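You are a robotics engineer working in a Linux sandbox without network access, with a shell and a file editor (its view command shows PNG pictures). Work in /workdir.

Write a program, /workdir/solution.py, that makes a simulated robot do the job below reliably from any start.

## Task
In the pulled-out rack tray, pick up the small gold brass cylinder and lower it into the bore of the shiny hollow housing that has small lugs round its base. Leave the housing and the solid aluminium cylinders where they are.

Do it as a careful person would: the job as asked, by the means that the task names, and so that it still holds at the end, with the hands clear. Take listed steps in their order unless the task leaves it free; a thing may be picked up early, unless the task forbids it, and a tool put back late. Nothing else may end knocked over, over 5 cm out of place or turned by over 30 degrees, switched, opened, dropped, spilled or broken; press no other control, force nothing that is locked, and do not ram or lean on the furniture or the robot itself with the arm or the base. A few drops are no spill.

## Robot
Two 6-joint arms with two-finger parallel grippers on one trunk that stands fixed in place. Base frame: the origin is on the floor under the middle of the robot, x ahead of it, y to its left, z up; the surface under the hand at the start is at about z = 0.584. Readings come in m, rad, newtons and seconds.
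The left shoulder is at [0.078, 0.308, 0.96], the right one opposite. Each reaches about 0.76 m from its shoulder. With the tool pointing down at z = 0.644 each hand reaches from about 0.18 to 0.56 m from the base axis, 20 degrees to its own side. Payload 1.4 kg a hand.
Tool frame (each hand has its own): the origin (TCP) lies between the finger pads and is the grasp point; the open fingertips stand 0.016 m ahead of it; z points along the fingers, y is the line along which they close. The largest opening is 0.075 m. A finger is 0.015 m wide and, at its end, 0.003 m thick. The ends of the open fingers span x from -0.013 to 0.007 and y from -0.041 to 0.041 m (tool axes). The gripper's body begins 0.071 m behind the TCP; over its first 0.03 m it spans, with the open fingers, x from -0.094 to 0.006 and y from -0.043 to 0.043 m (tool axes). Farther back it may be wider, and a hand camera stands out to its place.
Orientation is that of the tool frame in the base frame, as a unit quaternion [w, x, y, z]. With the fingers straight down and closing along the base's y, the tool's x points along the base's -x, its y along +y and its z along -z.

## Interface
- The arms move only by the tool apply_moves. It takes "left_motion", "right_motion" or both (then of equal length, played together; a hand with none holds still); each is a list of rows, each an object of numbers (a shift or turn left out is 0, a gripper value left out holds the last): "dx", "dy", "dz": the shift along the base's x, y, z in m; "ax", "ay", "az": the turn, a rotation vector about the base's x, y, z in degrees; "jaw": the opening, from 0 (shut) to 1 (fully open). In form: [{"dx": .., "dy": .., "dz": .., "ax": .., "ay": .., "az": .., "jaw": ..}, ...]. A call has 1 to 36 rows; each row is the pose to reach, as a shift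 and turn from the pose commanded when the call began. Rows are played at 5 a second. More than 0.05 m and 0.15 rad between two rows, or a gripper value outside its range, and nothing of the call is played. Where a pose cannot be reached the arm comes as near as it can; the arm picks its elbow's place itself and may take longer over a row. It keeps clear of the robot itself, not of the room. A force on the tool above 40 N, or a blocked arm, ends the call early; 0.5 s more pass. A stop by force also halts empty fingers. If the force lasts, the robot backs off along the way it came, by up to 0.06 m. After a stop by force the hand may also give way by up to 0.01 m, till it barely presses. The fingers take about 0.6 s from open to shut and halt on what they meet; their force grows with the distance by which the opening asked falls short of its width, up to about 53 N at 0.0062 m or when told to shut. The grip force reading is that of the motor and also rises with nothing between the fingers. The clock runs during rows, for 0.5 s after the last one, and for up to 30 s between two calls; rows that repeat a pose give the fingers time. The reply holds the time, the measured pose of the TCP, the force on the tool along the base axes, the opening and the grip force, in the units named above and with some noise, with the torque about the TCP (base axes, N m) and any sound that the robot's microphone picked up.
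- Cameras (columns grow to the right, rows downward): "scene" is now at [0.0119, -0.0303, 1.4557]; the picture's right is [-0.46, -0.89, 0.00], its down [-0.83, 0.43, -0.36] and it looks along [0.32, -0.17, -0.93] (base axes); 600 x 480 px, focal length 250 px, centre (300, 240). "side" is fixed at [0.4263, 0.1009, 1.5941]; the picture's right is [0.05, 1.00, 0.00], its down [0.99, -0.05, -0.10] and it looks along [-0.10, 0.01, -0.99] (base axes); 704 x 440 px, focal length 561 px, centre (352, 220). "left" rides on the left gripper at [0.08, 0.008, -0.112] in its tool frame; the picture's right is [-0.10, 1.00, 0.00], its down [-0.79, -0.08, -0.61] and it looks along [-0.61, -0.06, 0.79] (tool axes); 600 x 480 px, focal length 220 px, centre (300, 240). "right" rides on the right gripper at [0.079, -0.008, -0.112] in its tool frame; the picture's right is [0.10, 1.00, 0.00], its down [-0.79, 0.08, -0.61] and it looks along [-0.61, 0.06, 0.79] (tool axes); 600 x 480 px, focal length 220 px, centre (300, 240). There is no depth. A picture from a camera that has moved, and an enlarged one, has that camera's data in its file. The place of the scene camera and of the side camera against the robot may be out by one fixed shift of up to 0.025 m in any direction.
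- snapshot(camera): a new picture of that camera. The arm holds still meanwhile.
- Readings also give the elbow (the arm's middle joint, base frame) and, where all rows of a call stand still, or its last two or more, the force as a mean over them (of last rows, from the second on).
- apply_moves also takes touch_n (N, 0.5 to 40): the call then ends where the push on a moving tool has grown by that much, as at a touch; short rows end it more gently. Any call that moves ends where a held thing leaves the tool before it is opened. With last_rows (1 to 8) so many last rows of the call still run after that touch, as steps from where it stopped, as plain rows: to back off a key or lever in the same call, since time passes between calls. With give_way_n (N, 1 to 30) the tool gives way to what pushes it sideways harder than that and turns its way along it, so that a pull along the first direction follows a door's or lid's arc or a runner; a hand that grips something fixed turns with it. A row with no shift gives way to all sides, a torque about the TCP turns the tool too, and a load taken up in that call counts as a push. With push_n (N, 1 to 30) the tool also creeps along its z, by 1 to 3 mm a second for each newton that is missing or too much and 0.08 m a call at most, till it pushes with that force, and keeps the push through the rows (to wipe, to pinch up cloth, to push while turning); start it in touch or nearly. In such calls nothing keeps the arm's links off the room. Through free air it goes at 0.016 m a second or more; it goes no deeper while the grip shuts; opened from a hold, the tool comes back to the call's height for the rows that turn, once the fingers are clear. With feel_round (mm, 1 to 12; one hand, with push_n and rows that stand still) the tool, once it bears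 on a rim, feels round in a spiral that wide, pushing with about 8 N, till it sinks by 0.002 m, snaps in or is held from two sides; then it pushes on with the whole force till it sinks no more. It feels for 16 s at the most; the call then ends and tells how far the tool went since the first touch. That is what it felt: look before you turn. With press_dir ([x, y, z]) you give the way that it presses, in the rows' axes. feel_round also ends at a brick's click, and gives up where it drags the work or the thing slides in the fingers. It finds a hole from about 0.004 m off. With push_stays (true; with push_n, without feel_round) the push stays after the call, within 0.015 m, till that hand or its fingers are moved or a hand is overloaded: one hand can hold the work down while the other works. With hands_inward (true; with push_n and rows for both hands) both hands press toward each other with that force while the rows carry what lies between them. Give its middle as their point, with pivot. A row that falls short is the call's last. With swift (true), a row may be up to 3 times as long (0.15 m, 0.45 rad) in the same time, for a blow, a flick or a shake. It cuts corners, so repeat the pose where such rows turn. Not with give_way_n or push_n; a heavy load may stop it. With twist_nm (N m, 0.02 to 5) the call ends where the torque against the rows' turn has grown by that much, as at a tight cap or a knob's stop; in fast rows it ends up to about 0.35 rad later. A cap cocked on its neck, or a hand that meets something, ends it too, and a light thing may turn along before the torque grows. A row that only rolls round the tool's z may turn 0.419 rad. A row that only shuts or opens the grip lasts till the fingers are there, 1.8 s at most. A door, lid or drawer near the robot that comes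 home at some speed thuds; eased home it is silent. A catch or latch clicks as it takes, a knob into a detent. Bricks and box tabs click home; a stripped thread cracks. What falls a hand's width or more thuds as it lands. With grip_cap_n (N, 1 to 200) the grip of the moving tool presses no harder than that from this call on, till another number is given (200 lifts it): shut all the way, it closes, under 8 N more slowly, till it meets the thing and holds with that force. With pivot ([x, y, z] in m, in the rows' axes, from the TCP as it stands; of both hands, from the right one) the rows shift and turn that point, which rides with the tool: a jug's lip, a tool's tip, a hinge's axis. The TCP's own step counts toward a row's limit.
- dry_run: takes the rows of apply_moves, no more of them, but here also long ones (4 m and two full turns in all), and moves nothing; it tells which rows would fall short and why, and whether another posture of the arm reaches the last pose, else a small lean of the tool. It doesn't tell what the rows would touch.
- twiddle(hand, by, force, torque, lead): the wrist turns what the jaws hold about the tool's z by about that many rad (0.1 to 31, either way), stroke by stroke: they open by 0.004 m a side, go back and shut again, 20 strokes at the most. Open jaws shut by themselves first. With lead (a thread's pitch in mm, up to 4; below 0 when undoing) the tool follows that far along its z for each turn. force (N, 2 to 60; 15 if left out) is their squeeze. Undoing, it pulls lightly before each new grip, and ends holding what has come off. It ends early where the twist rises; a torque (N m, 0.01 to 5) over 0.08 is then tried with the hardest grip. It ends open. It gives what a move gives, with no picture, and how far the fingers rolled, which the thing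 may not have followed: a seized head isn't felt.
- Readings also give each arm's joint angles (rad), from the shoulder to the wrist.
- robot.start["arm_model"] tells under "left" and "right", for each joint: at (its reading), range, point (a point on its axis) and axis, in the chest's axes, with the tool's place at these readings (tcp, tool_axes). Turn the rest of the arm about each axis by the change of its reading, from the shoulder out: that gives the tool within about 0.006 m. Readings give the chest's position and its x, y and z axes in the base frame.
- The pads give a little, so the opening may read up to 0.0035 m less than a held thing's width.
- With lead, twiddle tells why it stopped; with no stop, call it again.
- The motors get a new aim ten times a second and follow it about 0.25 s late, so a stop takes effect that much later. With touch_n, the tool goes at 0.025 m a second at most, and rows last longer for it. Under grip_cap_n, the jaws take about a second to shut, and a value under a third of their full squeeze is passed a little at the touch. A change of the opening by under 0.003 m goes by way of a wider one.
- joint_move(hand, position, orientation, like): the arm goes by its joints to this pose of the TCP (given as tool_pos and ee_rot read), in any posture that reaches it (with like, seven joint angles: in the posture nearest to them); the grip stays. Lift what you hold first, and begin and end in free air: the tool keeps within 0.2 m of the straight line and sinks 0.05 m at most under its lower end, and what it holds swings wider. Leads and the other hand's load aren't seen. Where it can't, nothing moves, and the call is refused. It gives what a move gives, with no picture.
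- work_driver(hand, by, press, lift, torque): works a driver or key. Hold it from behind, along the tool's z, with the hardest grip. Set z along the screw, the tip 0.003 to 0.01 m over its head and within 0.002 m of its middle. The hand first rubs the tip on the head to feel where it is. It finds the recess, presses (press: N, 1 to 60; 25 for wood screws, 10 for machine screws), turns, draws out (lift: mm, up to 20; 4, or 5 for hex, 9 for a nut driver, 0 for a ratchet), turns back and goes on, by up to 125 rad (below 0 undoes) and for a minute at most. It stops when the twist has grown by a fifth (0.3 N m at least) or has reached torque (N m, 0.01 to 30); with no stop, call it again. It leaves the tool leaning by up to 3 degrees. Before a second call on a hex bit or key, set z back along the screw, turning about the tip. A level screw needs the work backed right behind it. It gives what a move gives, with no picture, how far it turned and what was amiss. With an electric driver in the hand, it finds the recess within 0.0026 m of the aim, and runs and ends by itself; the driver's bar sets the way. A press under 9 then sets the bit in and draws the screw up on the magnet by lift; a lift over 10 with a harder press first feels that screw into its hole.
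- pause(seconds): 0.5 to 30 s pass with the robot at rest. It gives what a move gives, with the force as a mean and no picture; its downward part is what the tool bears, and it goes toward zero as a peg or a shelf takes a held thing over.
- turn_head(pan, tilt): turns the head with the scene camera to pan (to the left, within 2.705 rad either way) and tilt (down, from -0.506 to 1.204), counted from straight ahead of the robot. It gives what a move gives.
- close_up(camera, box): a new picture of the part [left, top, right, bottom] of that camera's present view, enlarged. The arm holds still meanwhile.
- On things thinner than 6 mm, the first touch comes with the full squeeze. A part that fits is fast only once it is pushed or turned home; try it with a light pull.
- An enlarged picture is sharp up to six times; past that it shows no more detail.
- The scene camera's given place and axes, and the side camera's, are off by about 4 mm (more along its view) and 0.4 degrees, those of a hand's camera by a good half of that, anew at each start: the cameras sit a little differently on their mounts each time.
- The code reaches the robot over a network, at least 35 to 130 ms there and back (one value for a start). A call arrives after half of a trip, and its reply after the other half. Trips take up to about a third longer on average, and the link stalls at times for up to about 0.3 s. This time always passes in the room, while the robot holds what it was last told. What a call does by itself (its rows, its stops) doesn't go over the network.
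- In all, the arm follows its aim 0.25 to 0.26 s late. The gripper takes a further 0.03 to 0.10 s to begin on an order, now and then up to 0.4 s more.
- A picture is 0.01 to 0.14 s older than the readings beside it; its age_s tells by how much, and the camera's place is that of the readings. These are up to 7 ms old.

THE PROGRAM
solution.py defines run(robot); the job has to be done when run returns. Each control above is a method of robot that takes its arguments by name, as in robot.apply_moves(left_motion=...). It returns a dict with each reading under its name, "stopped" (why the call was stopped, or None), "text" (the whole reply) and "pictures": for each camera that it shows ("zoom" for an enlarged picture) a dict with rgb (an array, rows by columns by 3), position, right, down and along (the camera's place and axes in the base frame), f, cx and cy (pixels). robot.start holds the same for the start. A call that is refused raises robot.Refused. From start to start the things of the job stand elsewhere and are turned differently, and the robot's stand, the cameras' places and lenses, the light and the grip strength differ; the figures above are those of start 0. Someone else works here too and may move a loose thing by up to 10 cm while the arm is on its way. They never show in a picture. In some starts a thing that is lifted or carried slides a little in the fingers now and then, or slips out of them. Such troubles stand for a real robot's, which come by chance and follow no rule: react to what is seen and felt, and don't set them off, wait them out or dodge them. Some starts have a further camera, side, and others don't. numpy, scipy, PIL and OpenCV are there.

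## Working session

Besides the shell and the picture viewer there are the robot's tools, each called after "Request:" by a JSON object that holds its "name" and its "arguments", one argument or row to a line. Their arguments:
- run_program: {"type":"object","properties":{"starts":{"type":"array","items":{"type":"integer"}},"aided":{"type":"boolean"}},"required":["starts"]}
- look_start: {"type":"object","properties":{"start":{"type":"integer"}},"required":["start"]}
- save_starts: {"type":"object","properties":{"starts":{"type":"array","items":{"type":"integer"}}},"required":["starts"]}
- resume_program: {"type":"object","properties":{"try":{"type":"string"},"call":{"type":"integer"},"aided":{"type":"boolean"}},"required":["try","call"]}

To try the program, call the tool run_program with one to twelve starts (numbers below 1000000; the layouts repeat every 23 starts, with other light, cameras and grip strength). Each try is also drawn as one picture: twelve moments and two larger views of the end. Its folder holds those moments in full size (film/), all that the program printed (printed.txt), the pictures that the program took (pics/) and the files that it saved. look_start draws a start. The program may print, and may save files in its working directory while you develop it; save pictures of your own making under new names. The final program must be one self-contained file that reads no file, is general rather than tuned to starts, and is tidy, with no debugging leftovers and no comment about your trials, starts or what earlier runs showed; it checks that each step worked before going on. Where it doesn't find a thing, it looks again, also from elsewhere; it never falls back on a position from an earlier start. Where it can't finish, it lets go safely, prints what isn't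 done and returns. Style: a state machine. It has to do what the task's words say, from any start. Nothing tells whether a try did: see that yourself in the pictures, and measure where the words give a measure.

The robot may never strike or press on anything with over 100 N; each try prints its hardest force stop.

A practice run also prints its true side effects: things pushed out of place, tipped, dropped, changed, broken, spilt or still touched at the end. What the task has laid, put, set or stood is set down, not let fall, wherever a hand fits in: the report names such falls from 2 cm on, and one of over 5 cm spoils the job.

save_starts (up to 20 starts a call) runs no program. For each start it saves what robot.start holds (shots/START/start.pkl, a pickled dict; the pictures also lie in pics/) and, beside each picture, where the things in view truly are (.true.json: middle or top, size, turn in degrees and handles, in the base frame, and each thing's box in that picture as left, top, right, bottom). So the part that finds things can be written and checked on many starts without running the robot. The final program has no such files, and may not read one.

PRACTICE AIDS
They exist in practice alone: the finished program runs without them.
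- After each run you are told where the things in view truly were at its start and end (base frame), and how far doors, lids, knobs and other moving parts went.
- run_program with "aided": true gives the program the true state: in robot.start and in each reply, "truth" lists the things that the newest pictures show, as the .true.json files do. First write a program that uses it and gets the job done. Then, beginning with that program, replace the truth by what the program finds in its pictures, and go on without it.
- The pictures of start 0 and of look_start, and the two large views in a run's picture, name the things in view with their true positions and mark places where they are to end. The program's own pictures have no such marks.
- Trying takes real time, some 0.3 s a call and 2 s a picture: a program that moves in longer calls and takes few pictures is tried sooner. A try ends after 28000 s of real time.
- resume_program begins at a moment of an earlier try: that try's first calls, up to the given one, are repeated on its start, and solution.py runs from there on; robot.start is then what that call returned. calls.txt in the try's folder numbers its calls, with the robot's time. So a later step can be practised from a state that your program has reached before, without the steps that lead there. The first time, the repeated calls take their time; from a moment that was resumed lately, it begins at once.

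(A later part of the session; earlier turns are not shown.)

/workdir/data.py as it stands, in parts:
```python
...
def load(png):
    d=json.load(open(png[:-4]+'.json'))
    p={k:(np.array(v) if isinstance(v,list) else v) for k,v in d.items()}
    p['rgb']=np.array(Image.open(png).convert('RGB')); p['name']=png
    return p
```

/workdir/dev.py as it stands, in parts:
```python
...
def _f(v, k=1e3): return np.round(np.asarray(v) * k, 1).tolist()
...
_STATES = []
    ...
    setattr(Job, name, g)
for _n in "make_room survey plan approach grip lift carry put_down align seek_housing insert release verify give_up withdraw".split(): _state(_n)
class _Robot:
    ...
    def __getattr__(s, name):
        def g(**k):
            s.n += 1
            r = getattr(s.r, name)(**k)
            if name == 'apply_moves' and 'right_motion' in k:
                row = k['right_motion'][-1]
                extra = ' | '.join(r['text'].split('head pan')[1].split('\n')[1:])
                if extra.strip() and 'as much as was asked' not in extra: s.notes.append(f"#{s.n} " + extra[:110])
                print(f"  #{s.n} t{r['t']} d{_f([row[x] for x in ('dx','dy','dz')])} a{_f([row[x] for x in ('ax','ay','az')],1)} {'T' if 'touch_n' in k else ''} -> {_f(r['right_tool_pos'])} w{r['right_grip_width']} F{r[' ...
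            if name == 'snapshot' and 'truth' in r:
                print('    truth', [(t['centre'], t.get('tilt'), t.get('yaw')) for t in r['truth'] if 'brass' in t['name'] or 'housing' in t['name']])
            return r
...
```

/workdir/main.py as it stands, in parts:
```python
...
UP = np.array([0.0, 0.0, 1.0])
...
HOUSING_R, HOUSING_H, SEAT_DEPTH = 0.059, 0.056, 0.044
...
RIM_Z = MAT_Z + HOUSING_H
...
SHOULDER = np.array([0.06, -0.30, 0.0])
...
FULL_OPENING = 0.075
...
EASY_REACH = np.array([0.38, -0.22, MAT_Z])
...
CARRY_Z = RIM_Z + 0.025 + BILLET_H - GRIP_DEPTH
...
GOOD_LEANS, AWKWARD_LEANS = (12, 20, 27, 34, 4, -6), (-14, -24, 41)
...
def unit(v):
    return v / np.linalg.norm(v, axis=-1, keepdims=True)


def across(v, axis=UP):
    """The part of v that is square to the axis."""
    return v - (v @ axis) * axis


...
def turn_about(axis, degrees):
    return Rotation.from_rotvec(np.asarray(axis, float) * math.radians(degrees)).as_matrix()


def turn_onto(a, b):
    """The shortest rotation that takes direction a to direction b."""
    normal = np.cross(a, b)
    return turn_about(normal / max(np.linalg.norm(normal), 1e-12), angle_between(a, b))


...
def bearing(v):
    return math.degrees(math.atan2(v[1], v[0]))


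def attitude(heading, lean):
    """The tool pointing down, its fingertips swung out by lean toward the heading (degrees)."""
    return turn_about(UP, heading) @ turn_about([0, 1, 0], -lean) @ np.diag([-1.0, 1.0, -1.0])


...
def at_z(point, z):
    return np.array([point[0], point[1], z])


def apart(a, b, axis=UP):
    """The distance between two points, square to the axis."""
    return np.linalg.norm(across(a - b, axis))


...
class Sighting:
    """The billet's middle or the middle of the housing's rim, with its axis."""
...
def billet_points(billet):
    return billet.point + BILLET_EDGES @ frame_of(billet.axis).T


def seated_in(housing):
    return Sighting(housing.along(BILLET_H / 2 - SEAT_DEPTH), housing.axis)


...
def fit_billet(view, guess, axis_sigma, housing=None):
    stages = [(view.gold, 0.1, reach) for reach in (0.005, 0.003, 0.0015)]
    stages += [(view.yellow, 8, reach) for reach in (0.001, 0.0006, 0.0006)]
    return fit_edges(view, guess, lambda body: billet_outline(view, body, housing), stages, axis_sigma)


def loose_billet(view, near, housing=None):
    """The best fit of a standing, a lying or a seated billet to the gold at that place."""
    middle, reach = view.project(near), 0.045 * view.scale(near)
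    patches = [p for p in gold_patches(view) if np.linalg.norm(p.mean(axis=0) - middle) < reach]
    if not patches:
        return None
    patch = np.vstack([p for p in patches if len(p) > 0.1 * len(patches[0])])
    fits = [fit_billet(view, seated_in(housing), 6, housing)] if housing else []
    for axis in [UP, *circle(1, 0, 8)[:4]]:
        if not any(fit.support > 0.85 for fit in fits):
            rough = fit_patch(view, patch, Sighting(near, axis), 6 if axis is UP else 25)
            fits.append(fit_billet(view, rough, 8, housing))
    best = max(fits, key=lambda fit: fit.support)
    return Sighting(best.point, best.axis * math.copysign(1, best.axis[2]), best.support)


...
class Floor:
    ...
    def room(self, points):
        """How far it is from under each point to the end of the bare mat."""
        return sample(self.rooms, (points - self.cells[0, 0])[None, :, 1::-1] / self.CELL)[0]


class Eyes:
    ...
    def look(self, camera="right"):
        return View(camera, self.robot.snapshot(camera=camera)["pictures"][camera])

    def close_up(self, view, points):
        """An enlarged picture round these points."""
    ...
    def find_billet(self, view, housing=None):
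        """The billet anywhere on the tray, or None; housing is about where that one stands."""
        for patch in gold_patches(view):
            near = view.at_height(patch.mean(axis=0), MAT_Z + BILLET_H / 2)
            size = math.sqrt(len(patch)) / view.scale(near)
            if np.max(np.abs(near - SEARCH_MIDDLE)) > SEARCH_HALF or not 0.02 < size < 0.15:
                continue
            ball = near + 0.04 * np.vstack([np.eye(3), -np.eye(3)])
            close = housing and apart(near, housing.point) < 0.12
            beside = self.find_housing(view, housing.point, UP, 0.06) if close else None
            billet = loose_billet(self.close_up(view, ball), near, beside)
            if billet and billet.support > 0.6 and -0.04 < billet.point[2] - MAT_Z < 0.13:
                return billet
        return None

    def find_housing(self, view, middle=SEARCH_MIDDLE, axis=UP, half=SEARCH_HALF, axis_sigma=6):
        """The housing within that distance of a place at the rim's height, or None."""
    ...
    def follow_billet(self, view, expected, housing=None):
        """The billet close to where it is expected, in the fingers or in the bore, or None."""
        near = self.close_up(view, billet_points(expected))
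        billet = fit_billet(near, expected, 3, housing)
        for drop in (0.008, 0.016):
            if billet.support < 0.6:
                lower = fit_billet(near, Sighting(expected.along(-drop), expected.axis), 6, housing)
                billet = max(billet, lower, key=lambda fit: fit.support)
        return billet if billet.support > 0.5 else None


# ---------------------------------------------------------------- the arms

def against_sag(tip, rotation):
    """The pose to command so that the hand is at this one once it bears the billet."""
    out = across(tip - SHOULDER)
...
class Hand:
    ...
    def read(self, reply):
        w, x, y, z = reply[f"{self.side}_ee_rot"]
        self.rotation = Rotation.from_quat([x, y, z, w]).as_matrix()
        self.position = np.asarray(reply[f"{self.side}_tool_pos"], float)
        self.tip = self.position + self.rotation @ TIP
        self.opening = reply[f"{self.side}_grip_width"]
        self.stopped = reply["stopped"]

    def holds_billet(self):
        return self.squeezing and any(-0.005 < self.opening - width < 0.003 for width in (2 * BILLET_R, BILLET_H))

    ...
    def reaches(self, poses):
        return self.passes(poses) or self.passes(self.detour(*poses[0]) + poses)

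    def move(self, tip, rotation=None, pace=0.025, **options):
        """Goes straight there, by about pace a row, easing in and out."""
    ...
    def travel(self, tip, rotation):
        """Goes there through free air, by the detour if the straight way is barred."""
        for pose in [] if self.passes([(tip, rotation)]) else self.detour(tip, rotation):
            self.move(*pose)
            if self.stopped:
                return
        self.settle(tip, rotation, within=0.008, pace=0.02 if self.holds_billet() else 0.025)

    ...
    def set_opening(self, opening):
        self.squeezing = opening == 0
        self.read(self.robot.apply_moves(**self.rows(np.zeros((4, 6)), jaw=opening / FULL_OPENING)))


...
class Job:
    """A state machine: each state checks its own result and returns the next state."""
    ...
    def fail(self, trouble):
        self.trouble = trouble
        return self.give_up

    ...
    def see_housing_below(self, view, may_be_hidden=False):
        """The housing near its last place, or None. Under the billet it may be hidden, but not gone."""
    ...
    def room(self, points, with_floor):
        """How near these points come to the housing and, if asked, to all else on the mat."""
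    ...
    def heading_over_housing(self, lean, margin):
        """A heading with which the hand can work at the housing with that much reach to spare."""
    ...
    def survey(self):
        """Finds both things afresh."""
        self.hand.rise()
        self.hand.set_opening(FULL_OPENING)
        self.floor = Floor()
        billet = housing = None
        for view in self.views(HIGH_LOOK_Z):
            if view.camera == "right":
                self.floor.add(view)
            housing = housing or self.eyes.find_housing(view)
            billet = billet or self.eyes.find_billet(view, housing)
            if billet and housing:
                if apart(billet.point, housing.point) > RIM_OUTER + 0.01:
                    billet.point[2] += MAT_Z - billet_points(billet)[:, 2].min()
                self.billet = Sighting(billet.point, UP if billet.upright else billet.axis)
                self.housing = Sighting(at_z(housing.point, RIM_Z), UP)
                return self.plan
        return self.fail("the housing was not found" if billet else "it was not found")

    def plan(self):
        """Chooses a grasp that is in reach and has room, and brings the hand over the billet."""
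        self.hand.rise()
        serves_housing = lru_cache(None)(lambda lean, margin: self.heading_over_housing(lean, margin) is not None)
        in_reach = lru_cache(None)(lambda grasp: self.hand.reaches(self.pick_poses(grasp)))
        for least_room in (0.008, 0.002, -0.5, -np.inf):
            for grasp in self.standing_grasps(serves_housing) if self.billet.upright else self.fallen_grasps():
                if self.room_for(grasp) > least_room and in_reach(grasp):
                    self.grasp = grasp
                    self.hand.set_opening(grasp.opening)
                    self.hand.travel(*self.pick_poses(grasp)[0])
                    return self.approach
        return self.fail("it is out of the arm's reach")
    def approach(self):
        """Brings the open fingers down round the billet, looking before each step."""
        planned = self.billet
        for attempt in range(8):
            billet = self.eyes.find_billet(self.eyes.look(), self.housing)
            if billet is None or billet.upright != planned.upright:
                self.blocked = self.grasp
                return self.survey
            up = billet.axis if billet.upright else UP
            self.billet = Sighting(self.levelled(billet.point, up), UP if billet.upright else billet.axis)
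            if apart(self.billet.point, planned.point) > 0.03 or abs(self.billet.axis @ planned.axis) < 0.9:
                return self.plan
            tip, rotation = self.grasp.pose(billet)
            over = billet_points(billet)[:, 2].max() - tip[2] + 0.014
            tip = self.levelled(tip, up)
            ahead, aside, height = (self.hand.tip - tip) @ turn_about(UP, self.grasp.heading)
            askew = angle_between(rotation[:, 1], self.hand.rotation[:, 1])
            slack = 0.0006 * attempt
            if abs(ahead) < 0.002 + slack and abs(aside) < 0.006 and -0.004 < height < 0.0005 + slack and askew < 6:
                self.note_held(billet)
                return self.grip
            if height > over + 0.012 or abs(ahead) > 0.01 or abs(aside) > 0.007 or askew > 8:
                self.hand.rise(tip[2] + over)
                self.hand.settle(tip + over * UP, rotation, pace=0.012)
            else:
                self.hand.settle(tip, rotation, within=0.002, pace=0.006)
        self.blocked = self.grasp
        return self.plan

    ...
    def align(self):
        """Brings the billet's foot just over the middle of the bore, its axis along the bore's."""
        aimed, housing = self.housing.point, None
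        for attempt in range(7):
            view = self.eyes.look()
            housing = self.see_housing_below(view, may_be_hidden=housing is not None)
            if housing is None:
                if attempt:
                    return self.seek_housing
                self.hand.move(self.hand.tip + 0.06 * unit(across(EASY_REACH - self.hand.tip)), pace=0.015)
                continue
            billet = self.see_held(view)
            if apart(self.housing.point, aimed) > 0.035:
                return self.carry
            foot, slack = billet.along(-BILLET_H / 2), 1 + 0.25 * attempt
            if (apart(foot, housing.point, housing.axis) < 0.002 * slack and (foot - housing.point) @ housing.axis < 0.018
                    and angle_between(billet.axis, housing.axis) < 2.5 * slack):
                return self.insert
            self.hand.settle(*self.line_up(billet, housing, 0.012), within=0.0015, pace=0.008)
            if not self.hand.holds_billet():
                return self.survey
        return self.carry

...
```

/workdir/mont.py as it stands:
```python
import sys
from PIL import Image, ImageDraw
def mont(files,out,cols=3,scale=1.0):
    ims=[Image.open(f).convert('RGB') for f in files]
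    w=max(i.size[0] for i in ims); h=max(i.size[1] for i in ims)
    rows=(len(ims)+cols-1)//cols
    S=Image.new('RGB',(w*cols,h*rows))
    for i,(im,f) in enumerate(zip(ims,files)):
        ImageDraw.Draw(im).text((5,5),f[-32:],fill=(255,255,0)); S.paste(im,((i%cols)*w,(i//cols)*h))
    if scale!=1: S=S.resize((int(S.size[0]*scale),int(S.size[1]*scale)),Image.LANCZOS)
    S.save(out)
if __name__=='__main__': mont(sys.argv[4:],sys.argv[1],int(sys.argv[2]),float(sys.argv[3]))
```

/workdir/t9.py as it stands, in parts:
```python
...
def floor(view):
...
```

```bash
cd /workdir && sed -n '/^approach/,$p' runs/016_start24/log.txt | cut -c1-190 | grep -v "find_billet\|follow_billet" | sed -n '1p;14,70p'; grep -h "^approach" runs/016_*/log.txt
```

```text
approach (call 167) Grasp(heading=22.337065373517515, lean=-6, by_ends=False)
    foot-rim [209.2, -19.0, 25.0] angle 1.3 held [-2.7, -1.0, 28.1] [12.5, -0.3, -99.2]
carry (call 181) 
  #200 t36.3 d[-217.5, 17.7, -11.7] a[-0.7, 1.2, 44.8]  -> [216.2, -123.6, 722.1] w0.0395 F[1.5, 1.8, -7.7] 
align (call 200) 
    truth [([0.214, -0.133, 0.693], 1, -53.0), ([0.232, -0.109, 0.612], 0, 75.0)]
    find_housing right None
  #203 t38.8 d[53.9, -31.8, 1.1] a[-0.2, -0.4, -0.0]  -> [271.2, -150.8, 727.3] w0.0395 F[-2.7, -0.8, -3.8] 
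    truth [([0.268, -0.156, 0.698], 2, -53.0), ([0.232, -0.109, 0.612], 0, 75.0)]
    find_housing right p[233.6, -106.9, 641.0] ax[-1.8, -0.4, 57.3] sup 0.69
    foot-rim [40.9, -41.5, 27.5] angle 0.4 held [-4.9, -0.4, 30.1] [9.0, 0.6, -99.6]
  #207 t42.4 d[-42.6, 43.3, -15.7] a[0.3, 0.3, 0.0]  -> [229.1, -111.1, 711.5] w0.0395 F[-1.4, -2.5, -2.6] 
  #208 t43.3 d[1.3, 1.9, 0.5] a[0.9, -0.3, -0.3]  -> [230.6, -108.1, 710.1] w0.0395 F[0.1, 1.3, -4.9] 
    truth [([0.228, -0.117, 0.68], 2, -53.0), ([0.232, -0.109, 0.612], 0, 75.0)]
    find_housing right p[235.6, -99.3, 642.4] ax[-1.8, -0.8, 57.3] sup 0.69
    foot-rim [-2.7, -6.1, 9.4] angle 1.4 held [-5.4, -0.1, 30.7] [7.7, 0.4, -99.7]
  #212 t45.3 d[2.8, 6.3, 3.0] a[0.0, -0.0, 0.0]  -> [232.7, -103.9, 713.0] w0.0395 F[-1.3, -2.2, -5.5] 
  #213 t46.3 d[0.6, 1.9, -0.2] a[0.0, -0.0, 0.0]  -> [233.9, -102.1, 713.3] w0.0395 F[-1.2, -1.8, -4.0] 
    truth [([0.232, -0.111, 0.683], 2, -53.0), ([0.232, -0.109, 0.612], 0, 75.0)]
    find_housing right p[235.7, -99.2, 642.7] ax[-1.7, -0.8, 57.3] sup 0.71
    foot-rim [0.8, 0.2, 12.0] angle 1.1 held [-5.5, -0.0, 30.8] [7.6, 0.2, -99.7]
insert (call 216) 
  #217 t49.4 d[0.0, 0.0, -26.0] a[0.0, 0.0, 0.0] T -> [232.9, -102.4, 688.1] w0.0395 F[-2.1, -2.6, -2.0] 
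    truth [([0.231, -0.111, 0.658], 2, -53.0), ([0.232, -0.109, 0.612], 0, 75.0)]
    find_housing right p[235.1, -99.6, 642.2] ax[-1.8, -0.9, 57.3] sup 0.68
    foot-rim [-0.6, -0.9, -12.5] angle 1.3 held [-5.0, -0.3, 30.7] [8.1, 0.5, -99.7]
  #221 t53.4 d[0.0, 0.0, -51.5] a[0.0, 0.0, 0.0] T -> [233.0, -101.3, 653.6] w0.0395 F[-0.6, -1.5, 1.6] stopped in row 12 (right hand): the force on the tool changed by as much as was asked;
    truth [([0.231, -0.111, 0.624], 2, -53.0), ([0.232, -0.109, 0.612], 0, 75.0)]
    find_housing right p[234.2, -99.6, 642.3] ax[-1.7, -1.1, 57.3] sup 0.60
    foot-rim [-0.4, -0.6, -46.7] angle 0.9 held [-4.8, -0.4, 30.2] [9.3, 0.3, -99.6]
release (call 224) 
  #225 t56.1 d[0.0, 0.0, 0.0] a[0.0, 0.0, 0.0]  -> [231.5, -101.7, 654.2] w0.0445 F[-1.5, -0.6, 0.9] 
  #226 t58.1 d[0.0, 0.0, 30.0] a[0.0, 0.0, 0.0]  -> [231.0, -103.2, 680.4] w0.0445 F[2.3, 2.6, -3.1] 
  #227 t59.6 d[0.0, 0.0, 0.0] a[0.0, 0.0, 0.0]  -> [230.8, -103.7, 680.6] w0.0749 F[0.9, -0.1, -1.3] 
  #228 t61.0 d[0.0, 0.0, 41.5] a[0.0, 0.0, 0.0]  -> [230.8, -101.2, 722.2] w0.0749 F[2.8, 2.1, -1.9] 
verify (call 228) 
    truth [([0.23, -0.112, 0.624], 0, -48.0), ([0.231, -0.11, 0.612], 0, 79.0)]
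    find_housing right p[235.2, -99.7, 642.6] ax[-1.8, -1.5, 57.3] sup 0.73
withdraw (call 231) 
  #233 t65.3 d[167.2, -69.1, 193.8] a[3.9, -4.3, -57.1]  -> [397.3, -172.9, 921.1] w0.0749 F[-5.7, -1.8, 0.0] 
Done: the brass cylinder stands in the housing's bore.
approach (call 167) Grasp(heading=22.11968611021558, lean=-6, by_ends=False)
approach (call 30) Grasp(heading=26.09740822644458, lean=20, by_ends=False)
approach (call 42) Grasp(heading=21.19030070407341, lean=12, by_ends=False)
approach (call 167) Grasp(heading=22.337065373517515, lean=-6, by_ends=False)
approach (call 11) Grasp(heading=37.408145666701216, lean=12, by_ends=False)
approach (call 10) Grasp(heading=34.57023890010292, lean=12, by_ends=False)
approach (call 12) Grasp(heading=15.162192169437894, lean=12, by_ends=False)
approach (call 23) Grasp(heading=22.33466959189193, lean=12, by_ends=False)
```

```bash
cd /workdir && cat > inj.py <<'EOF'

# ---- development fault injection (drops the billet once)
_lift = Job.lift
def _inject(self):
    nxt = _lift(self)
    if getattr(self, 'injected', False) or not self.hand.holds_billet(): return nxt
    self.injected = True
    rng = np.random.default_rng(int(abs(self.robot.start['right_tool_pos'][0]) * 1e4) + SEED)
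    a = rng.uniform(0, 360); way = turn_about(UP, a)[:, 0]
    if KIND == 'rim':
        spot = self.housing.point + rng.uniform(0.012, 0.045) * way
        spot[0] = max(spot[0], 0.235)
        h = self.heading_over_housing(self.grasp.lean, 0.0) or 40
        self.hand.travel(at_z(spot, CARRY_Z), attitude(h, self.grasp.lean))
    else:
        for _ in range(200):
            spot = np.array([rng.uniform(0.27, 0.52), rng.uniform(-0.36, -0.03), 0.66])
            if 0.11 < apart(spot, self.housing.point) < 0.25 and self.floor.room(spot[None])[0] > 0.04: break
        h = bearing(spot - SHOULDER)
        rot = turn_about(way, 38) @ attitude(h, self.grasp.lean)
        for _ in range(12):
            if self.hand.reaches([(at_z(spot, CARRY_Z), rot), (spot, rot)]) and rot[2, 2] < -0.65: break
            way = turn_about(UP, 30) @ way; rot = turn_about(way, 38) @ attitude(h, self.grasp.lean)
        self.hand.travel(at_z(spot, CARRY_Z), rot); self.hand.move(at_z(spot, 0.645), rot)
    print('INJECT', _f(spot)); _STATES.append('DROP')
    self.hand.set_opening(FULL_OPENING)
    return self.survey
_inject.__name__ = 'lift'
Job.lift = _inject
EOF
cat > mk.sh <<'EOF'
#!/bin/bash
# mk.sh [kind seed]
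cd /workdir
if [ -z "$1" ]; then cat main.py dev.py > solution.py; else (cat main.py dev.py; echo "KIND, SEED = '$1', ${2:-0}"; cat inj.py) > solution.py; fi
python3 -c "import solution"
EOF
chmod +x mk.sh; ./mk.sh tilt 0
cat > lg.sh <<'EOF'
#!/bin/bash
# lg.sh folder [from-pattern]
sed -n "/${2:-INJECT}/,\$p" /workdir/runs/$1/log.txt | sed 's/stopped in row/stop/; s/ (right hand)//; s/the force on the tool changed by as much as was asked.*/TOUCH/' | cut -c1-170
EOF
chmod +x lg.sh
```

```text
(no output)
```

Request:
{"name": "run_program", "arguments": {
  "starts": [2,3,4],
  "aided": true
}}

```text
start 2: the program ran to its end; ended at 144 s after 169 calls; force stops 1, the hardest at 40 N; side effects: none; picture: runs/017_start2/film.png
truly, at the start (base frame, m): 40 x 55 mm brass billet middle [0.435, -0.014, 0.611], turned 61.0 degrees; machined housing middle [0.311, -0.079, 0.612], turned -40.0 degrees; 89 x 160 mm aluminium billet middle [0.504, -0.59, 0.841], turned -160.0 degrees; plywood offcut middle [0.409, -0.618, 0.977], turned 180.0 degrees; 120 x 57 mm aluminium disc middle [0.585, -0.054, 0.612], turned -175.0 degrees
truly, at the end (base frame, m): 40 x 55 mm brass billet middle [0.308, -0.082, 0.623], turned 83.0 degrees; machined housing middle [0.311, -0.079, 0.612], turned -40.0 degrees; 120 x 57 mm aluminium disc middle [0.585, -0.054, 0.612], turned -175.0 degrees; plywood offcut middle [0.409, -0.618, 0.977], turned 180.0 degrees
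truly, parts that move: upper middle rack drawer slides from 0 (shut) to 527 (open) mm: 527 at the start, 527 to 527 on the way, 527 at the end
make_room survey plan approach plan approach grip lift DROP survey plan approach grip lift put_down survey plan approach grip lift carry align insert release verify withdraw
#82 stops so far: 1, the hardest at 40 N | stopped in row 3 (right hand): the force on the tool passed its limit a
#85 stops so far: 1, the hardest at 40 N
#86 stops so far: 1, the hardest at 40 N
#89 stops so far: 1, the hardest at 40 N
#90 stops so far: 1, the hardest at 40 N
#93 stops so far: 1, the hardest at 40 N
#94 stops so far: 1, the hardest at 40 N
#95 stops so far: 1, the hardest at 40 N
#96 stops so far: 1, the hardest at 40 N
#101 stops so far: 1, the hardest at 40 N
#102 stops so far: 1, the hardest at 40 N
#103 stops so far: 1, the hardest at 40 N
#106 stops so far: 1, the hardest at 40 N
#107 stops so far: 1, the hardest at 40 N
#108 stops so far: 1, the hardest at 40 N
#110 
Done: the brass cylinder stands in the housing's bore.

start 3: the program ran to its end; ended at 117 s after 154 calls; force stops 0; side effects: none; picture: runs/017_start3/film.png
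truly, at the start (base frame, m): 40 x 55 mm brass billet middle [0.479, -0.009, 0.611], turned 152.0 degrees; machined housing middle [0.287, -0.122, 0.612], turned 42.0 degrees; plywood offcut middle [0.459, -0.618, 0.977], turned 180.0 degrees; 120 x 57 mm aluminium disc middle [0.597, -0.054, 0.612], turned -175.0 degrees; 89 x 160 mm aluminium billet middle [0.554, -0.59, 0.841], turned -160.0 degrees
truly, at the end (base frame, m): 40 x 55 mm brass billet middle [0.282, -0.126, 0.623], turned 162.0 degrees; machined housing middle [0.287, -0.122, 0.612], turned 42.0 degrees; 120 x 57 mm aluminium disc middle [0.597, -0.054, 0.612], turned -175.0 degrees; plywood offcut middle [0.459, -0.618, 0.977], turned 180.0 degrees
truly, parts that move: upper middle rack drawer slides from 0 (shut) to 527 (open) mm: 527 at the start, 527 to 527 on the way, 527 at the end; upper middle drawer runner slides from 0 (shut) to 266 (open) mm: 263.5 at the start, 263.5 to 263.5 on the way, 263.5 at the end
make_room survey plan approach grip lift DROP survey plan approach plan approach grip lift survey plan approach plan approach grip lift carry align insert release verify withdraw
#84 stopped in row 6 (right hand): the held thing left the tool; the commanded pose is now the measured one
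Done: the brass cylinder stands in the housing's bore.

start 4: the program ran to its end; ended at 89 s after 102 calls; force stops 0; side effects: none; picture: runs/017_start4/film.png
truly, at the start (base frame, m): 40 x 55 mm brass billet middle [0.586, -0.281, 0.611], turned 78.0 degrees; machined housing middle [0.339, -0.178, 0.612], turned 150.0 degrees; plywood offcut middle [0.409, -0.618, 0.977], turned -180.0 degrees; 89 x 160 mm aluminium billet middle [0.504, -0.59, 0.841], turned -160.0 degrees
truly, at the end (base frame, m): 40 x 55 mm brass billet middle [0.341, -0.176, 0.623], turned 94.0 degrees; machined housing middle [0.339, -0.178, 0.612], turned 150.0 degrees; plywood offcut middle [0.409, -0.618, 0.977], turned -180.0 degrees; 120 x 57 mm aluminium disc middle [0.7, -0.128, 0.612], turned -175.0 degrees; 89 x 160 mm aluminium billet middle [0.504, -0.59, 0.841], turned -160.0 degrees
truly, parts that move: upper middle rack drawer slides from 0 (shut) to 527 (open) mm: 527 at the start, 527 to 527 on the way, 527 at the end; upper middle drawer runner slides from 0 (shut) to 266 (open) mm: 263.5 at the start, 263.5 to 263.5 on the way, 263.5 at the end
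make_room survey plan approach grip lift DROP survey plan approach grip lift carry align insert release verify withdraw

Done: the brass cylinder stands in the housing's bore.
```

```bash
cd /workdir && sed -i "s/if extra.strip() and 'as much as was asked' not in extra/extra = ' | '.join(e for e in extra.split(' | ') if 'stops so far' not in e)\n                if extra.strip() and 'as much as was asked' not in extra/" dev.py; ./lg.sh 017_start2 | sed 's/stops so far: 1, the hardest at 40 N//' | sed -n 1,62p
```

```text
INJECT [386.6, -175.2, 660.0]
  #48 t40.1 d[0.0, 0.0, 0.0] a[0.0, 0.0, 0.0]  -> [384.3, -178.7, 672.8] w0.0747 F[-2.1, -0.6, -0.8] 
survey (call 48) 
  #49 t41.6 d[0.0, 0.0, 48.1] a[0.0, 0.0, 0.0]  -> [383.9, -178.1, 719.0] w0.0747 F[4.9, 0.9, -3.1] 
  #50 t43.0 d[0.0, 0.0, 0.0] a[0.0, 0.0, 0.0]  -> [383.9, -178.1, 719.0] w0.0747 F[5.2, 1.7, -2.5] 
  #52 t45.8 d[14.1, 7.8, 197.0] a[1.2, -29.6, -9.8]  -> [396.6, -170.9, 916.6] w0.0747 F[6.6, 2.0, 0.4] 
    truth [([0.408, -0.175, 0.604], 90, 100.0), ([0.311, -0.079, 0.612], 0, -40.0)]
    find_housing right p[302.7, -75.9, 644.9] ax[2.5, -0.4, 57.2] sup 0.77
    find_billet right p[394.9, -174.5, 599.7] ax[-56.7, -7.6, 3.6] sup 1.00
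plan (call 55) 
  #63 t49.2 d[0.0, 0.0, 0.0] a[0.0, 0.0, 0.0]  -> [396.6, -170.4, 917.5] w0.0639 F[0.9, 0.0, -1.3] 
  #65 t51.9 d[10.3, -2.5, -206.1] a[-4.1, 23.0, -2.2]  -> [408.3, -170.9, 719.6] w0.0639 F[-4.5, -0.9, 1.7] 
  #66 t52.8 d[-1.4, -2.0, -8.2] a[0.2, 1.3, -0.2]  -> [406.6, -172.3, 711.2] w0.0639 F[-3.6, 0.4, 1.8] 
approach (call 66) Grasp(heading=7.683435457792399, lean=-24, by_ends=False)
    truth [([0.408, -0.175, 0.604], 90, 100.0), ([0.311, -0.079, 0.612], 0, -40.0)]
    find_billet right p[402.5, -175.3, 607.0] ax[-56.8, -7.4, 1.7] sup 1.00
  #69 t54.9 d[8.2, -1.4, -54.0] a[-0.0, -0.1, -0.3]  -> [413.2, -175.2, 658.9] w0.0639 F[-10.2, -2.6, 4.1] 
    truth [([0.408, -0.175, 0.604], 90, 100.0), ([0.311, -0.079, 0.612], 0, -40.0)]
    find_billet right p[405.2, -173.5, 608.1] ax[-56.8, -7.4, 2.5] sup 1.00
  #72 t57.8 d[4.1, 3.3, -44.6] a[-0.1, -0.5, 0.3]  -> [415.3, -172.2, 608.9] w0.0639 F[3.6, 0.3, -4.8] 
  #73 t58.8 d[2.0, 0.3, 5.4] a[-0.2, -0.1, 0.1]  -> [412.9, -173.8, 609.3] w0.0639 F[-1.7, -0.8, -0.4] 
    truth [([0.408, -0.175, 0.604], 90, 100.0), ([0.311, -0.079, 0.612], 0, -40.0)]
    find_billet right p[410.4, -170.3, 607.0] ax[-56.7, -7.5, 2.4] sup 1.00
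  #76 t60.6 d[0.0, 0.0, 48.1] a[0.0, 0.0, 0.0]  -> [416.7, -173.2, 656.9] w0.0639 F[-5.2, -0.9, 0.7] 
  #77 t61.6 d[5.9, 4.5, 0.6] a[-0.0, -0.3, 0.3]  -> [430.8, -166.2, 666.1] w0.0639 F[-4.5, -2.0, 3.5] 
  #78 t62.9 d[-8.2, -2.5, -8.6] a[-0.5, 1.5, 0.0]  -> [417.5, -170.0, 654.7] w0.0639 F[-11.0, -4.5, 4.8] 
    truth [([0.408, -0.175, 0.604], 90, 100.0), ([0.311, -0.079, 0.612], 0, -40.0)]
    find_billet right p[406.4, -171.1, 608.5] ax[-56.7, -7.7, 2.2] sup 1.00
  #81 t65.1 d[1.1, 0.5, -40.1] a[0.2, -0.9, -0.0]  -> [423.4, -167.6, 624.3] w0.0639 F[-1.6, -0.2, 2.4] 
  #82 t66.1 d[-4.8, -1.9, -9.7] a[-0.3, 0.9, 0.1]  -> [412.3, -171.4, 611.2] w0.0639 F[2.0, 1.6, -4.7]  | stop 3: the force on the too
    truth [([0.408, -0.175, 0.604], 90, 100.0), ([0.311, -0.079, 0.612], 0, -40.0)]
    find_billet right p[408.0, -170.8, 609.1] ax[-56.8, -7.6, 1.3] sup 1.00
  #85 t67.6 d[8.1, 2.3, 4.2] a[0.3, -1.0, 0.1]  -> [439.9, -164.0, 628.3] w0.0639 F[-2.4, -0.4, 3.1] 
  #86 t68.6 d[-19.5, -5.1, -12.9] a[-1.3, 4.4, 0.1]  -> [418.5, -169.5, 615.5] w0.0639 F[0.7, 0.5, -2.3] 
    truth [([0.408, -0.175, 0.604], 90, 100.0), ([0.311, -0.079, 0.612], 0, -40.0)]
    find_billet right p[401.3, -172.2, 609.3] ax[-56.7, -7.7, 2.4] sup 1.00
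  #89 t70.0 d[-5.0, -1.1, -0.1] a[-0.1, 0.3, 0.1]  -> [417.1, -170.0, 617.2] w0.0639 F[-9.4, -3.9, 3.2] 
  #90 t71.0 d[-3.6, -0.6, -1.8] a[-0.3, 1.0, 0.1]  -> [413.4, -170.5, 614.2] w0.0639 F[5.4, 0.6, -2.7] 
    truth [([0.408, -0.175, 0.604], 90, 100.0), ([0.311, -0.079, 0.612], 0, -40.0)]
    find_billet right p[399.4, -172.7, 605.5] ax[-56.7, -7.7, 3.7] sup 1.00
grip (call 92) 
  #93 t73.0 d[0.0, 0.0, 0.0] a[0.0, 0.0, 0.0]  -> [410.2, -172.7, 612.4] w0.0391 F[-6.1, -2.2, -1.1] 
lift (call 93) 
  #94 t74.8 d[15.5, 5.7, 28.7] a[1.1, -2.9, 0.0]  -> [430.8, -165.7, 621.3] w0.0391 F[-2.1, -0.7, -5.4] 
  #95 t77.0 d[-21.5, -7.3, 97.9] a[-1.6, 5.2, -0.2]  -> [414.8, -171.2, 715.3] w0.0391 F[8.5, 2.0, -7.9] 
  #96 t77.9 d[-4.8, -1.6, 5.6] a[-0.1, 0.8, -0.2]  -> [411.2, -172.9, 721.3] w0.0391 F[7.6, 2.3, -7.9] 
    truth [([0.412, -0.172, 0.711], 90, 100.0), ([0.311, -0.079, 0.612], 0, -40.0)]
    follow_billet right None
    foot-rim [121.6, -95.6, 70.7] angle 85.9 held [9.3, -0.3, 13.9] [93.4, 0.0, 35.8]
put_down (call 98) 
  #101 t82.6 d[25.9, -18.7, -4.6] a[15.7, -75.8, 6.9]  -> [405.8, -195.9, 724.4] w0.0391 F[0.2, 0.6, -1.9] 
  #102 t84.8 d[30.5, 5.0, -69.9] a[1.9, -8.2, 0.3]  -> [433.1, -192.6, 647.4] w0.0391 F[-0.4, 1.7, -2.6] 
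  #103 t86.9 d[0.0, 0.0, -30.5] a[0.0, 0.0, 0.0] T -> [432.7, -191.8, 618.9] w0.0391 F[0.0, 1.1, -1.5] 
  #104 t88.6 d[0.0, 0.0, -15.0] a[0.0, 0.0, 0.0] T -> [438.6, -190.9, 609.6] w0.0391 F[0.5, 1.1, -1.5]  | stop 4: the force on the too
  #105 t89.7 d[0.0, 0.0, -15.0] a[0.0, 0.0, 0.0] T -> [438.5, -191.1, 609.4] w0.0391 F[-0.5, 1.7, -2.0]  | stop 3: the force on the to
  #106 t91.3 d[0.0, 0.0, 0.0] a[0.0, 0.0, 0.0]  -> [436.7, -191.5, 608.0] w0.0637 F[0.2, 0.5, -0.3] 
survey (call 106) 
  #107 t93.6 d[0.0, 0.0, 106.2] a[0.0, 0.0, 0.0]  -> [435.6, -191.8, 712.7] w0.0637 F[1.3, -0.6, -4.9] 
  #108 t95.0 d[0.0, 0.0, 0.0] a[0.0, 0.0, 0.0]  -> [435.7, -191.9, 713.0] w0.0747 F[1.1, -0.2, -4.5] 
  #110 t98.0 d[-37.7, 21.6, 203.0] a[-11.7, 50.9, -5.6]  -> [399.5, -173.0, 918.8] w0.0747 F[-5.4, -2.9, -1.0] 
    truth [([0.431, -0.193, 0.611], 0, 56.0), ([0.311, -0.079, 0.612], 0, -40.0)]
    find_housing right p[302.4, -74.9, 644.2] ax[2.6, -0.6, 57.2] sup 0.78
```

```bash
cd /workdir && ./lg.sh 017_start3 | sed -n 1,48p
```

```text
INJECT [403.0, -324.2, 660.0]
  #51 t33.7 d[0.0, 0.0, 0.0] a[0.0, 0.0, 0.0]  -> [395.5, -325.9, 666.2] w0.0751 F[-2.1, 0.1, -0.4] 
survey (call 51) 
  #52 t35.4 d[0.0, 0.0, 52.7] a[0.0, 0.0, 0.0]  -> [397.7, -326.0, 719.0] w0.0751 F[2.1, 1.0, -2.9] 
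  #53 t36.8 d[0.0, 0.0, 0.0] a[0.0, 0.0, 0.0]  -> [397.7, -326.0, 719.1] w0.0751 F[2.5, 1.3, -2.0] 
  #55 t39.8 d[0.3, 155.7, 196.9] a[36.8, 2.9, 6.3]  -> [400.8, -176.3, 915.6] w0.0751 F[-0.4, -1.0, -1.9] 
    truth [([0.39, -0.353, 0.611], 0, 116.0), ([0.287, -0.122, 0.612], 0, 42.0)]
    find_housing right p[306.9, -107.1, 635.2] ax[-4.4, -2.2, 57.1] sup 0.74
    find_billet right p[422.6, -330.4, 605.3] ax[-4.5, -2.5, 57.1] sup 0.99
plan (call 58) 
  #61 t42.9 d[0.0, 0.0, 0.0] a[0.0, 0.0, 0.0]  -> [400.7, -175.7, 915.7] w0.0639 F[2.6, 0.1, -2.1] 
  #63 t45.9 d[16.6, -154.3, -204.5] a[1.6, -12.3, -14.3]  -> [421.4, -327.1, 720.5] w0.0639 F[-0.4, 0.6, 2.1] 
  #64 t46.9 d[-4.1, -2.9, -9.3] a[0.3, 1.3, -0.2]  -> [413.7, -329.6, 710.1] w0.0639 F[-2.9, 0.0, 1.9] 
approach (call 64) Grasp(heading=-4.798667587141273, lean=12, by_ends=False)
    truth [([0.39, -0.353, 0.611], 0, 116.0), ([0.287, -0.122, 0.612], 0, 42.0)]
    find_billet right p[403.4, -356.4, 612.1] ax[-5.2, 0.4, 57.1] sup 1.00
plan (call 66) 
  #67 t48.1 d[0.0, 0.0, 11.2] a[0.0, 0.0, 0.0]  -> [408.9, -328.4, 712.9] w0.0639 F[1.5, -0.6, -1.3] 
  #70 t49.6 d[0.0, 0.0, 0.0] a[0.0, 0.0, 0.0]  -> [409.1, -329.0, 713.2] w0.0639 F[1.9, -0.4, -1.6] 
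  #72 t50.9 d[-18.4, -25.9, -2.0] a[-0.5, -1.5, -4.7]  -> [393.1, -354.1, 713.1] w0.0639 F[5.5, -0.4, -3.3] 
approach (call 72) Grasp(heading=-9.418483027894998, lean=12, by_ends=False)
    truth [([0.39, -0.353, 0.611], 0, 116.0), ([0.287, -0.122, 0.612], 0, 42.0)]
    find_billet right p[402.7, -358.7, 615.2] ax[-5.1, 1.1, 57.1] sup 1.00
  #75 t52.7 d[-3.0, -2.1, -39.6] a[-0.2, 0.4, -0.3]  -> [392.3, -357.2, 682.0] w0.0639 F[-0.8, 0.3, 1.7] 
  #76 t53.7 d[-2.2, 1.0, -8.5] a[-0.1, 1.0, 0.0]  -> [388.7, -356.0, 671.5] w0.0639 F[-2.7, 0.1, 2.2] 
    truth [([0.39, -0.353, 0.611], 0, 116.0), ([0.287, -0.122, 0.612], 0, 42.0)]
    find_billet right p[397.9, -357.6, 613.5] ax[-4.9, 1.1, 57.1] sup 1.00
  #79 t55.7 d[0.3, 0.2, -29.4] a[-0.3, -0.2, 0.1]  -> [387.8, -356.7, 641.3] w0.0639 F[-2.0, -0.2, 2.8] 
    truth [([0.39, -0.353, 0.611], 0, 116.0), ([0.287, -0.122, 0.612], 0, 42.0)]
    find_billet right p[395.3, -357.1, 613.0] ax[-4.8, 1.2, 57.1] sup 1.00
grip (call 81) 
  #82 t57.7 d[0.0, 0.0, 0.0] a[0.0, 0.0, 0.0]  -> [388.7, -358.0, 640.8] w0.0397 F[0.3, 0.7, 2.2] 
lift (call 82) 
  #83 t59.3 d[15.0, -2.6, 25.4] a[-0.5, -2.8, -0.0]  -> [392.6, -358.2, 650.9] w0.0397 F[1.8, 0.6, -8.4] 
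  #84 t61.5 d[-4.1, 0.2, 70.0] a[0.1, 0.5, 0.1]  -> [400.5, -358.8, 729.5] w0.0001 F[0.2, -0.4, -0.3] stop 6: the held thing left the tool; the commanded pose is now the 
survey (call 84) 
  #85 t63.3 d[0.0, 0.0, 0.0] a[0.0, 0.0, 0.0]  -> [400.4, -359.1, 729.6] w0.075 F[0.5, 0.4, -0.1] 
  #87 t66.3 d[-2.4, 188.8, 186.4] a[0.4, 13.9, 19.5]  -> [398.0, -172.0, 916.1] w0.075 F[-4.8, -2.2, -0.5] 
    truth [([0.395, -0.349, 0.611], 0, 115.0), ([0.287, -0.122, 0.612], 0, 42.0)]
    find_housing right p[307.0, -106.5, 635.2] ax[-4.4, -2.2, 57.1] sup 0.75
    find_billet right p[428.0, -326.3, 605.3] ax[-4.4, -2.6, 57.1] sup 0.99
plan (call 90) 
  #93 t69.4 d[0.0, 0.0, 0.0] a[0.0, 0.0, 0.0]  -> [398.2, -171.9, 916.2] w0.0638 F[-4.0, -0.9, -0.2] 
  #95 t72.5 d[24.5, -154.0, -205.0] a[0.7, -11.4, -13.9]  -> [425.8, -325.3, 715.7] w0.0638 F[-1.1, 0.5, 1.4] 
approach (call 95) Grasp(heading=-4.08846426409477, lean=12, by_ends=False)
    truth [([0.395, -0.349, 0.611], 0, 115.0), ([0.287, -0.122, 0.612], 0, 42.0)]
    find_billet right p[409.8, -352.5, 611.8] ax[-5.2, 0.4, 57.1] sup 1.00
plan (call 97) 
```

```bash
cd /workdir && sed -n 66,95p runs/017_start2/calls.txt | cut -c1-260; ls runs/017_start2/pics/ | grep png | tr '\n' ' ' | cut -c1-900
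```

```text
66 52.8 s apply_moves
67 52.9 s snapshot
68 53.0 s close_up
69 54.9 s apply_moves
70 55.0 s snapshot
71 55.1 s close_up
72 57.8 s apply_moves
73 58.8 s apply_moves
74 58.8 s snapshot
75 58.9 s close_up
76 60.6 s apply_moves
77 61.6 s apply_moves
78 62.9 s apply_moves
79 63.0 s snapshot
80 63.0 s close_up
81 65.1 s apply_moves
82 66.1 s apply_moves
83 66.2 s snapshot
84 66.3 s close_up
85 67.6 s apply_moves
86 68.6 s apply_moves
87 68.6 s snapshot
88 68.7 s close_up
89 70.0 s apply_moves
90 71.0 s apply_moves
91 71.0 s snapshot
92 71.1 s close_up
93 73.0 s apply_moves
94 74.8 s apply_moves
95 77.0 s apply_moves
000_left.png 000_right.png 000_scene.png 000_side.png 007_right.png 008_zoom.png 009_zoom.png 016_right.png 017_zoom.png 021_right.png 022_zoom.png 029_right.png 030_zoom.png 032_zoom.png 035_right.png 036_zoom.png 037_zoom.png 040_right.png 041_zoom.png 042_zoom.png 047_right.png 048_zoom.png 061_right.png 062_zoom.png 063_zoom.png 076_right.png 077_zoom.png 079_right.png 080_zoom.png 084_right.png 085_zoom.png 090_right.png 091_zoom.png 094_right.png 095_zoom.png 099_right.png 100_zoom.png 103_right.png 104_zoom.png 110_right.png 111_zoom.png 127_right.png 128_zoom.png 130_zoom.png 136_right.png 137_zoom.png 141_right.png 142_zoom.png 145_right.png 146_zoom.png 151_right.png 152_zoom.png 157_right.png 158_zoom.png 159_zoom.png 162_right.png 163_zoom.png 164_zoom.png 166_right.png 168_zoom.png 169_zoom.png 171_right.png 172_zoom.png 173_zoom.png 175_right.png 176_zoom.png 177_zoom.png 1
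```

```bash
cd /workdir && P=runs/017_start2/pics; python3 mont.py v/m.png 4 0.66 $P/084_right.png $P/085_zoom.png $P/094_right.png $P/095_zoom.png $P/103_right.png $P/104_zoom.png $P/110_right.png $P/111_zoom.png; python3 - <<'EOF'
import pickle
d=pickle.load(open('/workdir/shots/2/start.pkl','rb'))
import numpy as np
m=d['arm_model']['right']
print(m)
EOF
```

```text
{'at': [0.2056, 0.23719, 0.0, 2.05495, 0.84788, 1.56608, 0.2063], 'range': [[-2.58309, 3.01942], [-1.53589, 2.05949], [0.0, 0.0], [0.03491, 3.05433], [-1.53589, 1.53589], [0.03491, 3.10669], [-2.05949, 2.05949]], 'point': [[0.06, -0.3, -0.0409], [0.0796, -0.2959, 0.0], [0.0796, -0.2959, 0.0], [0.1403, -0.2832, 0.2566], [0.3592, -0.2376, 0.1399], [0.398, -0.2295, 0.066], [0.3593, -0.2374, 0.0306]], 'axis': [[0.0, 0.0, 1.0], [-0.2042, 0.9789, 0.0], [0.0, 0.0, 0.0], [-0.2042, 0.9789, 0.0], [-0.2042, 0.9789, 0.0], [-0.9789, -0.2042, -0.0017], [0.0007, 0.005, -1.0]], 'slides': [False, False, False, False, False, False, False], 'tcp': [0.3154, -0.2367, -0.1004], 'tool_axes': [[-1.0, 0.0007, -0.0007], [0.0007, 1.0, 0.005], [0.0007, 0.005, -1.0]]}
```

View /workdir/v/m.png

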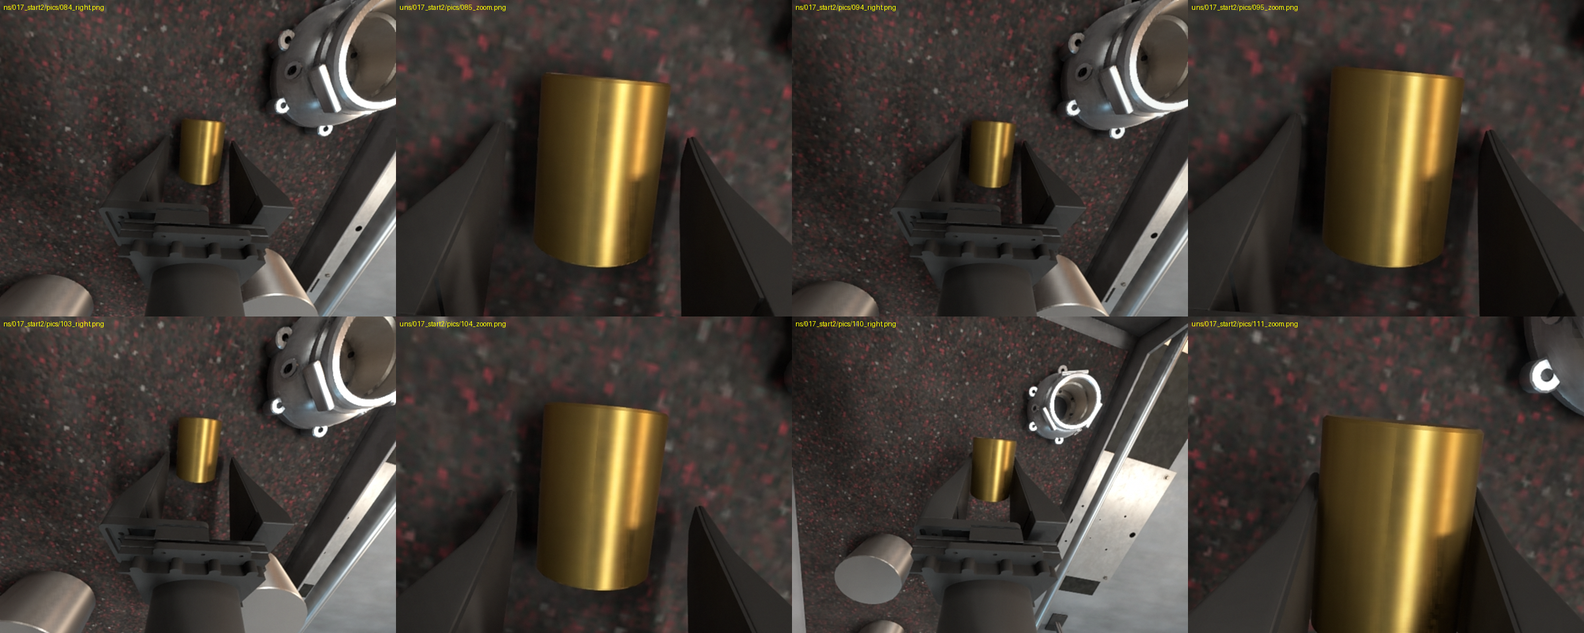

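```bash
cd /workdir && cat > st1.py <<'EOF'
import re,glob,sys,numpy as np
from main import *
num=r'\[([-\d., ]+)\]'
def arr(s): return np.array([float(x) for x in s.split(',')])
for f in sorted(glob.glob(sys.argv[1] if len(sys.argv)>1 else 'runs/01[5-9]*/log.txt')):
    pos=None; first=None; last=None; state=None
    for l in open(f):
        m=re.match(r'(\w+) \(call',l)
        if m: state=m.group(1)
        m=re.search(r'-> '+num,l)
        if m: pos=arr(m.group(1))/1e3-[0,0,0.016]
        m=re.search(r'find_housing right p'+num+' ax'+num,l)
        if m:
            p,a=arr(m.group(1))/1e3,unit(arr(m.group(2)))
            lev=pos+turn_onto(a,UP)@(p-pos)
            if state=='survey' and first is None: first=(p,lev)
            if state=='insert': last=lev
    if first and last is not None: print(f[5:-8].ljust(16),'raw',np.round((first[0]-last)*1e3),'lev',np.round((first[1]-last)*1e3))
EOF
python3 st1.py
```

```text
015_start1       raw [ -8. -30. -10.] lev [-15. -23.  -2.]
015_start10      raw [-17. -15.  -5.] lev [-12.  -7.  -1.]
016_start1       raw [ -9. -33. -12.] lev [-17. -25.  -4.]
016_start23      raw [1. 9. 5.] lev [18.  7.  3.]
016_start24      raw [-14. -29. -10.] lev [-20. -24.  -4.]
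016_start25      raw [-4.  5.  3.] lev [7. 4. 1.]
016_start26      raw [ 20. -15.  -5.] lev [ -4. -22.  -4.]
016_start33      raw [-13. -16.  -7.] lev [-10.  -8.  -1.]
017_start2       raw [-5.  5.  5.] lev [7. 3. 1.]
017_start3       raw [23. -8. -3.] lev [ -0. -17.  -3.]
017_start4       raw [-12.  -3.  -3.] lev [-14.  -2.  -3.]
```

```bash
cd /workdir && python3 - <<'EOF'
s=open('main.py').read()
def rep(a,b):
    global s
    assert s.count(a)==1,(s.count(a),a)
    s=s.replace(a,b)
rep('''        """The billet anywhere on the tray, or None; housing is about where that one stands."""''',
    '''        """The billet anywhere on the tray, or None; the housing, if given, may hide some of it."""''')
rep('''            close = housing and apart(near, housing.point) < 0.12
            beside = self.find_housing(view, housing.point, UP, 0.06) if close else None
            billet = loose_billet(self.close_up(view, ball), near, beside)
''','''            billet = loose_billet(self.close_up(view, ball), near, housing)
''')
rep('''    fits = [fit_billet(view, seated_in(housing), 6, housing)] if housing else []
''','''    in_bore = housing and apart(near, housing.point) < HOUSING_R
    fits = [fit_billet(view, seated_in(housing), 6, housing)] if in_bore else []
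''')
rep('''                billet = max(billet, lower, key=lambda fit: fit.support)
        return billet if billet.support > 0.5 else None
''','''                billet = max(billet, lower, key=lambda fit: fit.support)
        rough = loose_billet(view, expected.point, housing) if billet.support < 0.6 else None
        if rough:
            rough.axis *= math.copysign(1, rough.axis @ expected.axis)
            shifted = fit_billet(self.close_up(view, billet_points(rough)), rough, 6, housing)
            billet = max(billet, shifted, key=lambda fit: fit.support)
        return billet if billet.support > 0.5 else None
''')
rep('''            housing = housing or self.eyes.find_housing(view)
            billet = billet or self.eyes.find_billet(view, housing)
''','''            in_view = self.eyes.find_housing(view)
            housing, billet = housing or in_view, billet or self.eyes.find_billet(view, in_view)
''')
rep('''                self.housing = Sighting(at_z(housing.point, RIM_Z), UP)
                return self.plan
        return self.fail("the housing was not found" if billet else "it was not found")
''','''                self.housing = Sighting(at_z(housing.point, RIM_Z), UP)
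                return self.inspect if self.heading_over_housing(GOOD_LEANS[0], 0.03) is None else self.plan
        return self.fail("the housing was not found" if billet else "it was not found")

    def inspect(self):
        """Looks closely at a housing that seems to stand at the edge of the arm's reach."""
        from_afar = self.housing.point
        beside = from_afar + 0.07 * unit(across(EASY_REACH - from_afar))
        self.hand.travel(at_z(beside, CARRY_Z + 0.02), attitude(bearing(beside - SHOULDER), 0))
        self.see_housing_below(self.eyes.look())
        error = across(self.housing.point - from_afar)
        if np.linalg.norm(error) < 0.045:
            self.billet.point += error
            self.floor.cells += error
        return self.plan
''')
rep('''            billet = self.eyes.find_billet(self.eyes.look(), self.housing)
''','''            view = self.eyes.look()
            housing = self.see_housing_below(view) if apart(self.billet.point, self.housing.point) < 0.12 else None
            billet = self.eyes.find_billet(view, housing)
''')
open('main.py','w').write(s)
EOF
sed -i 's/"make_room survey plan/"make_room survey inspect plan/' dev.py; ./mk.sh rim 0
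```

```text
(no output)
```

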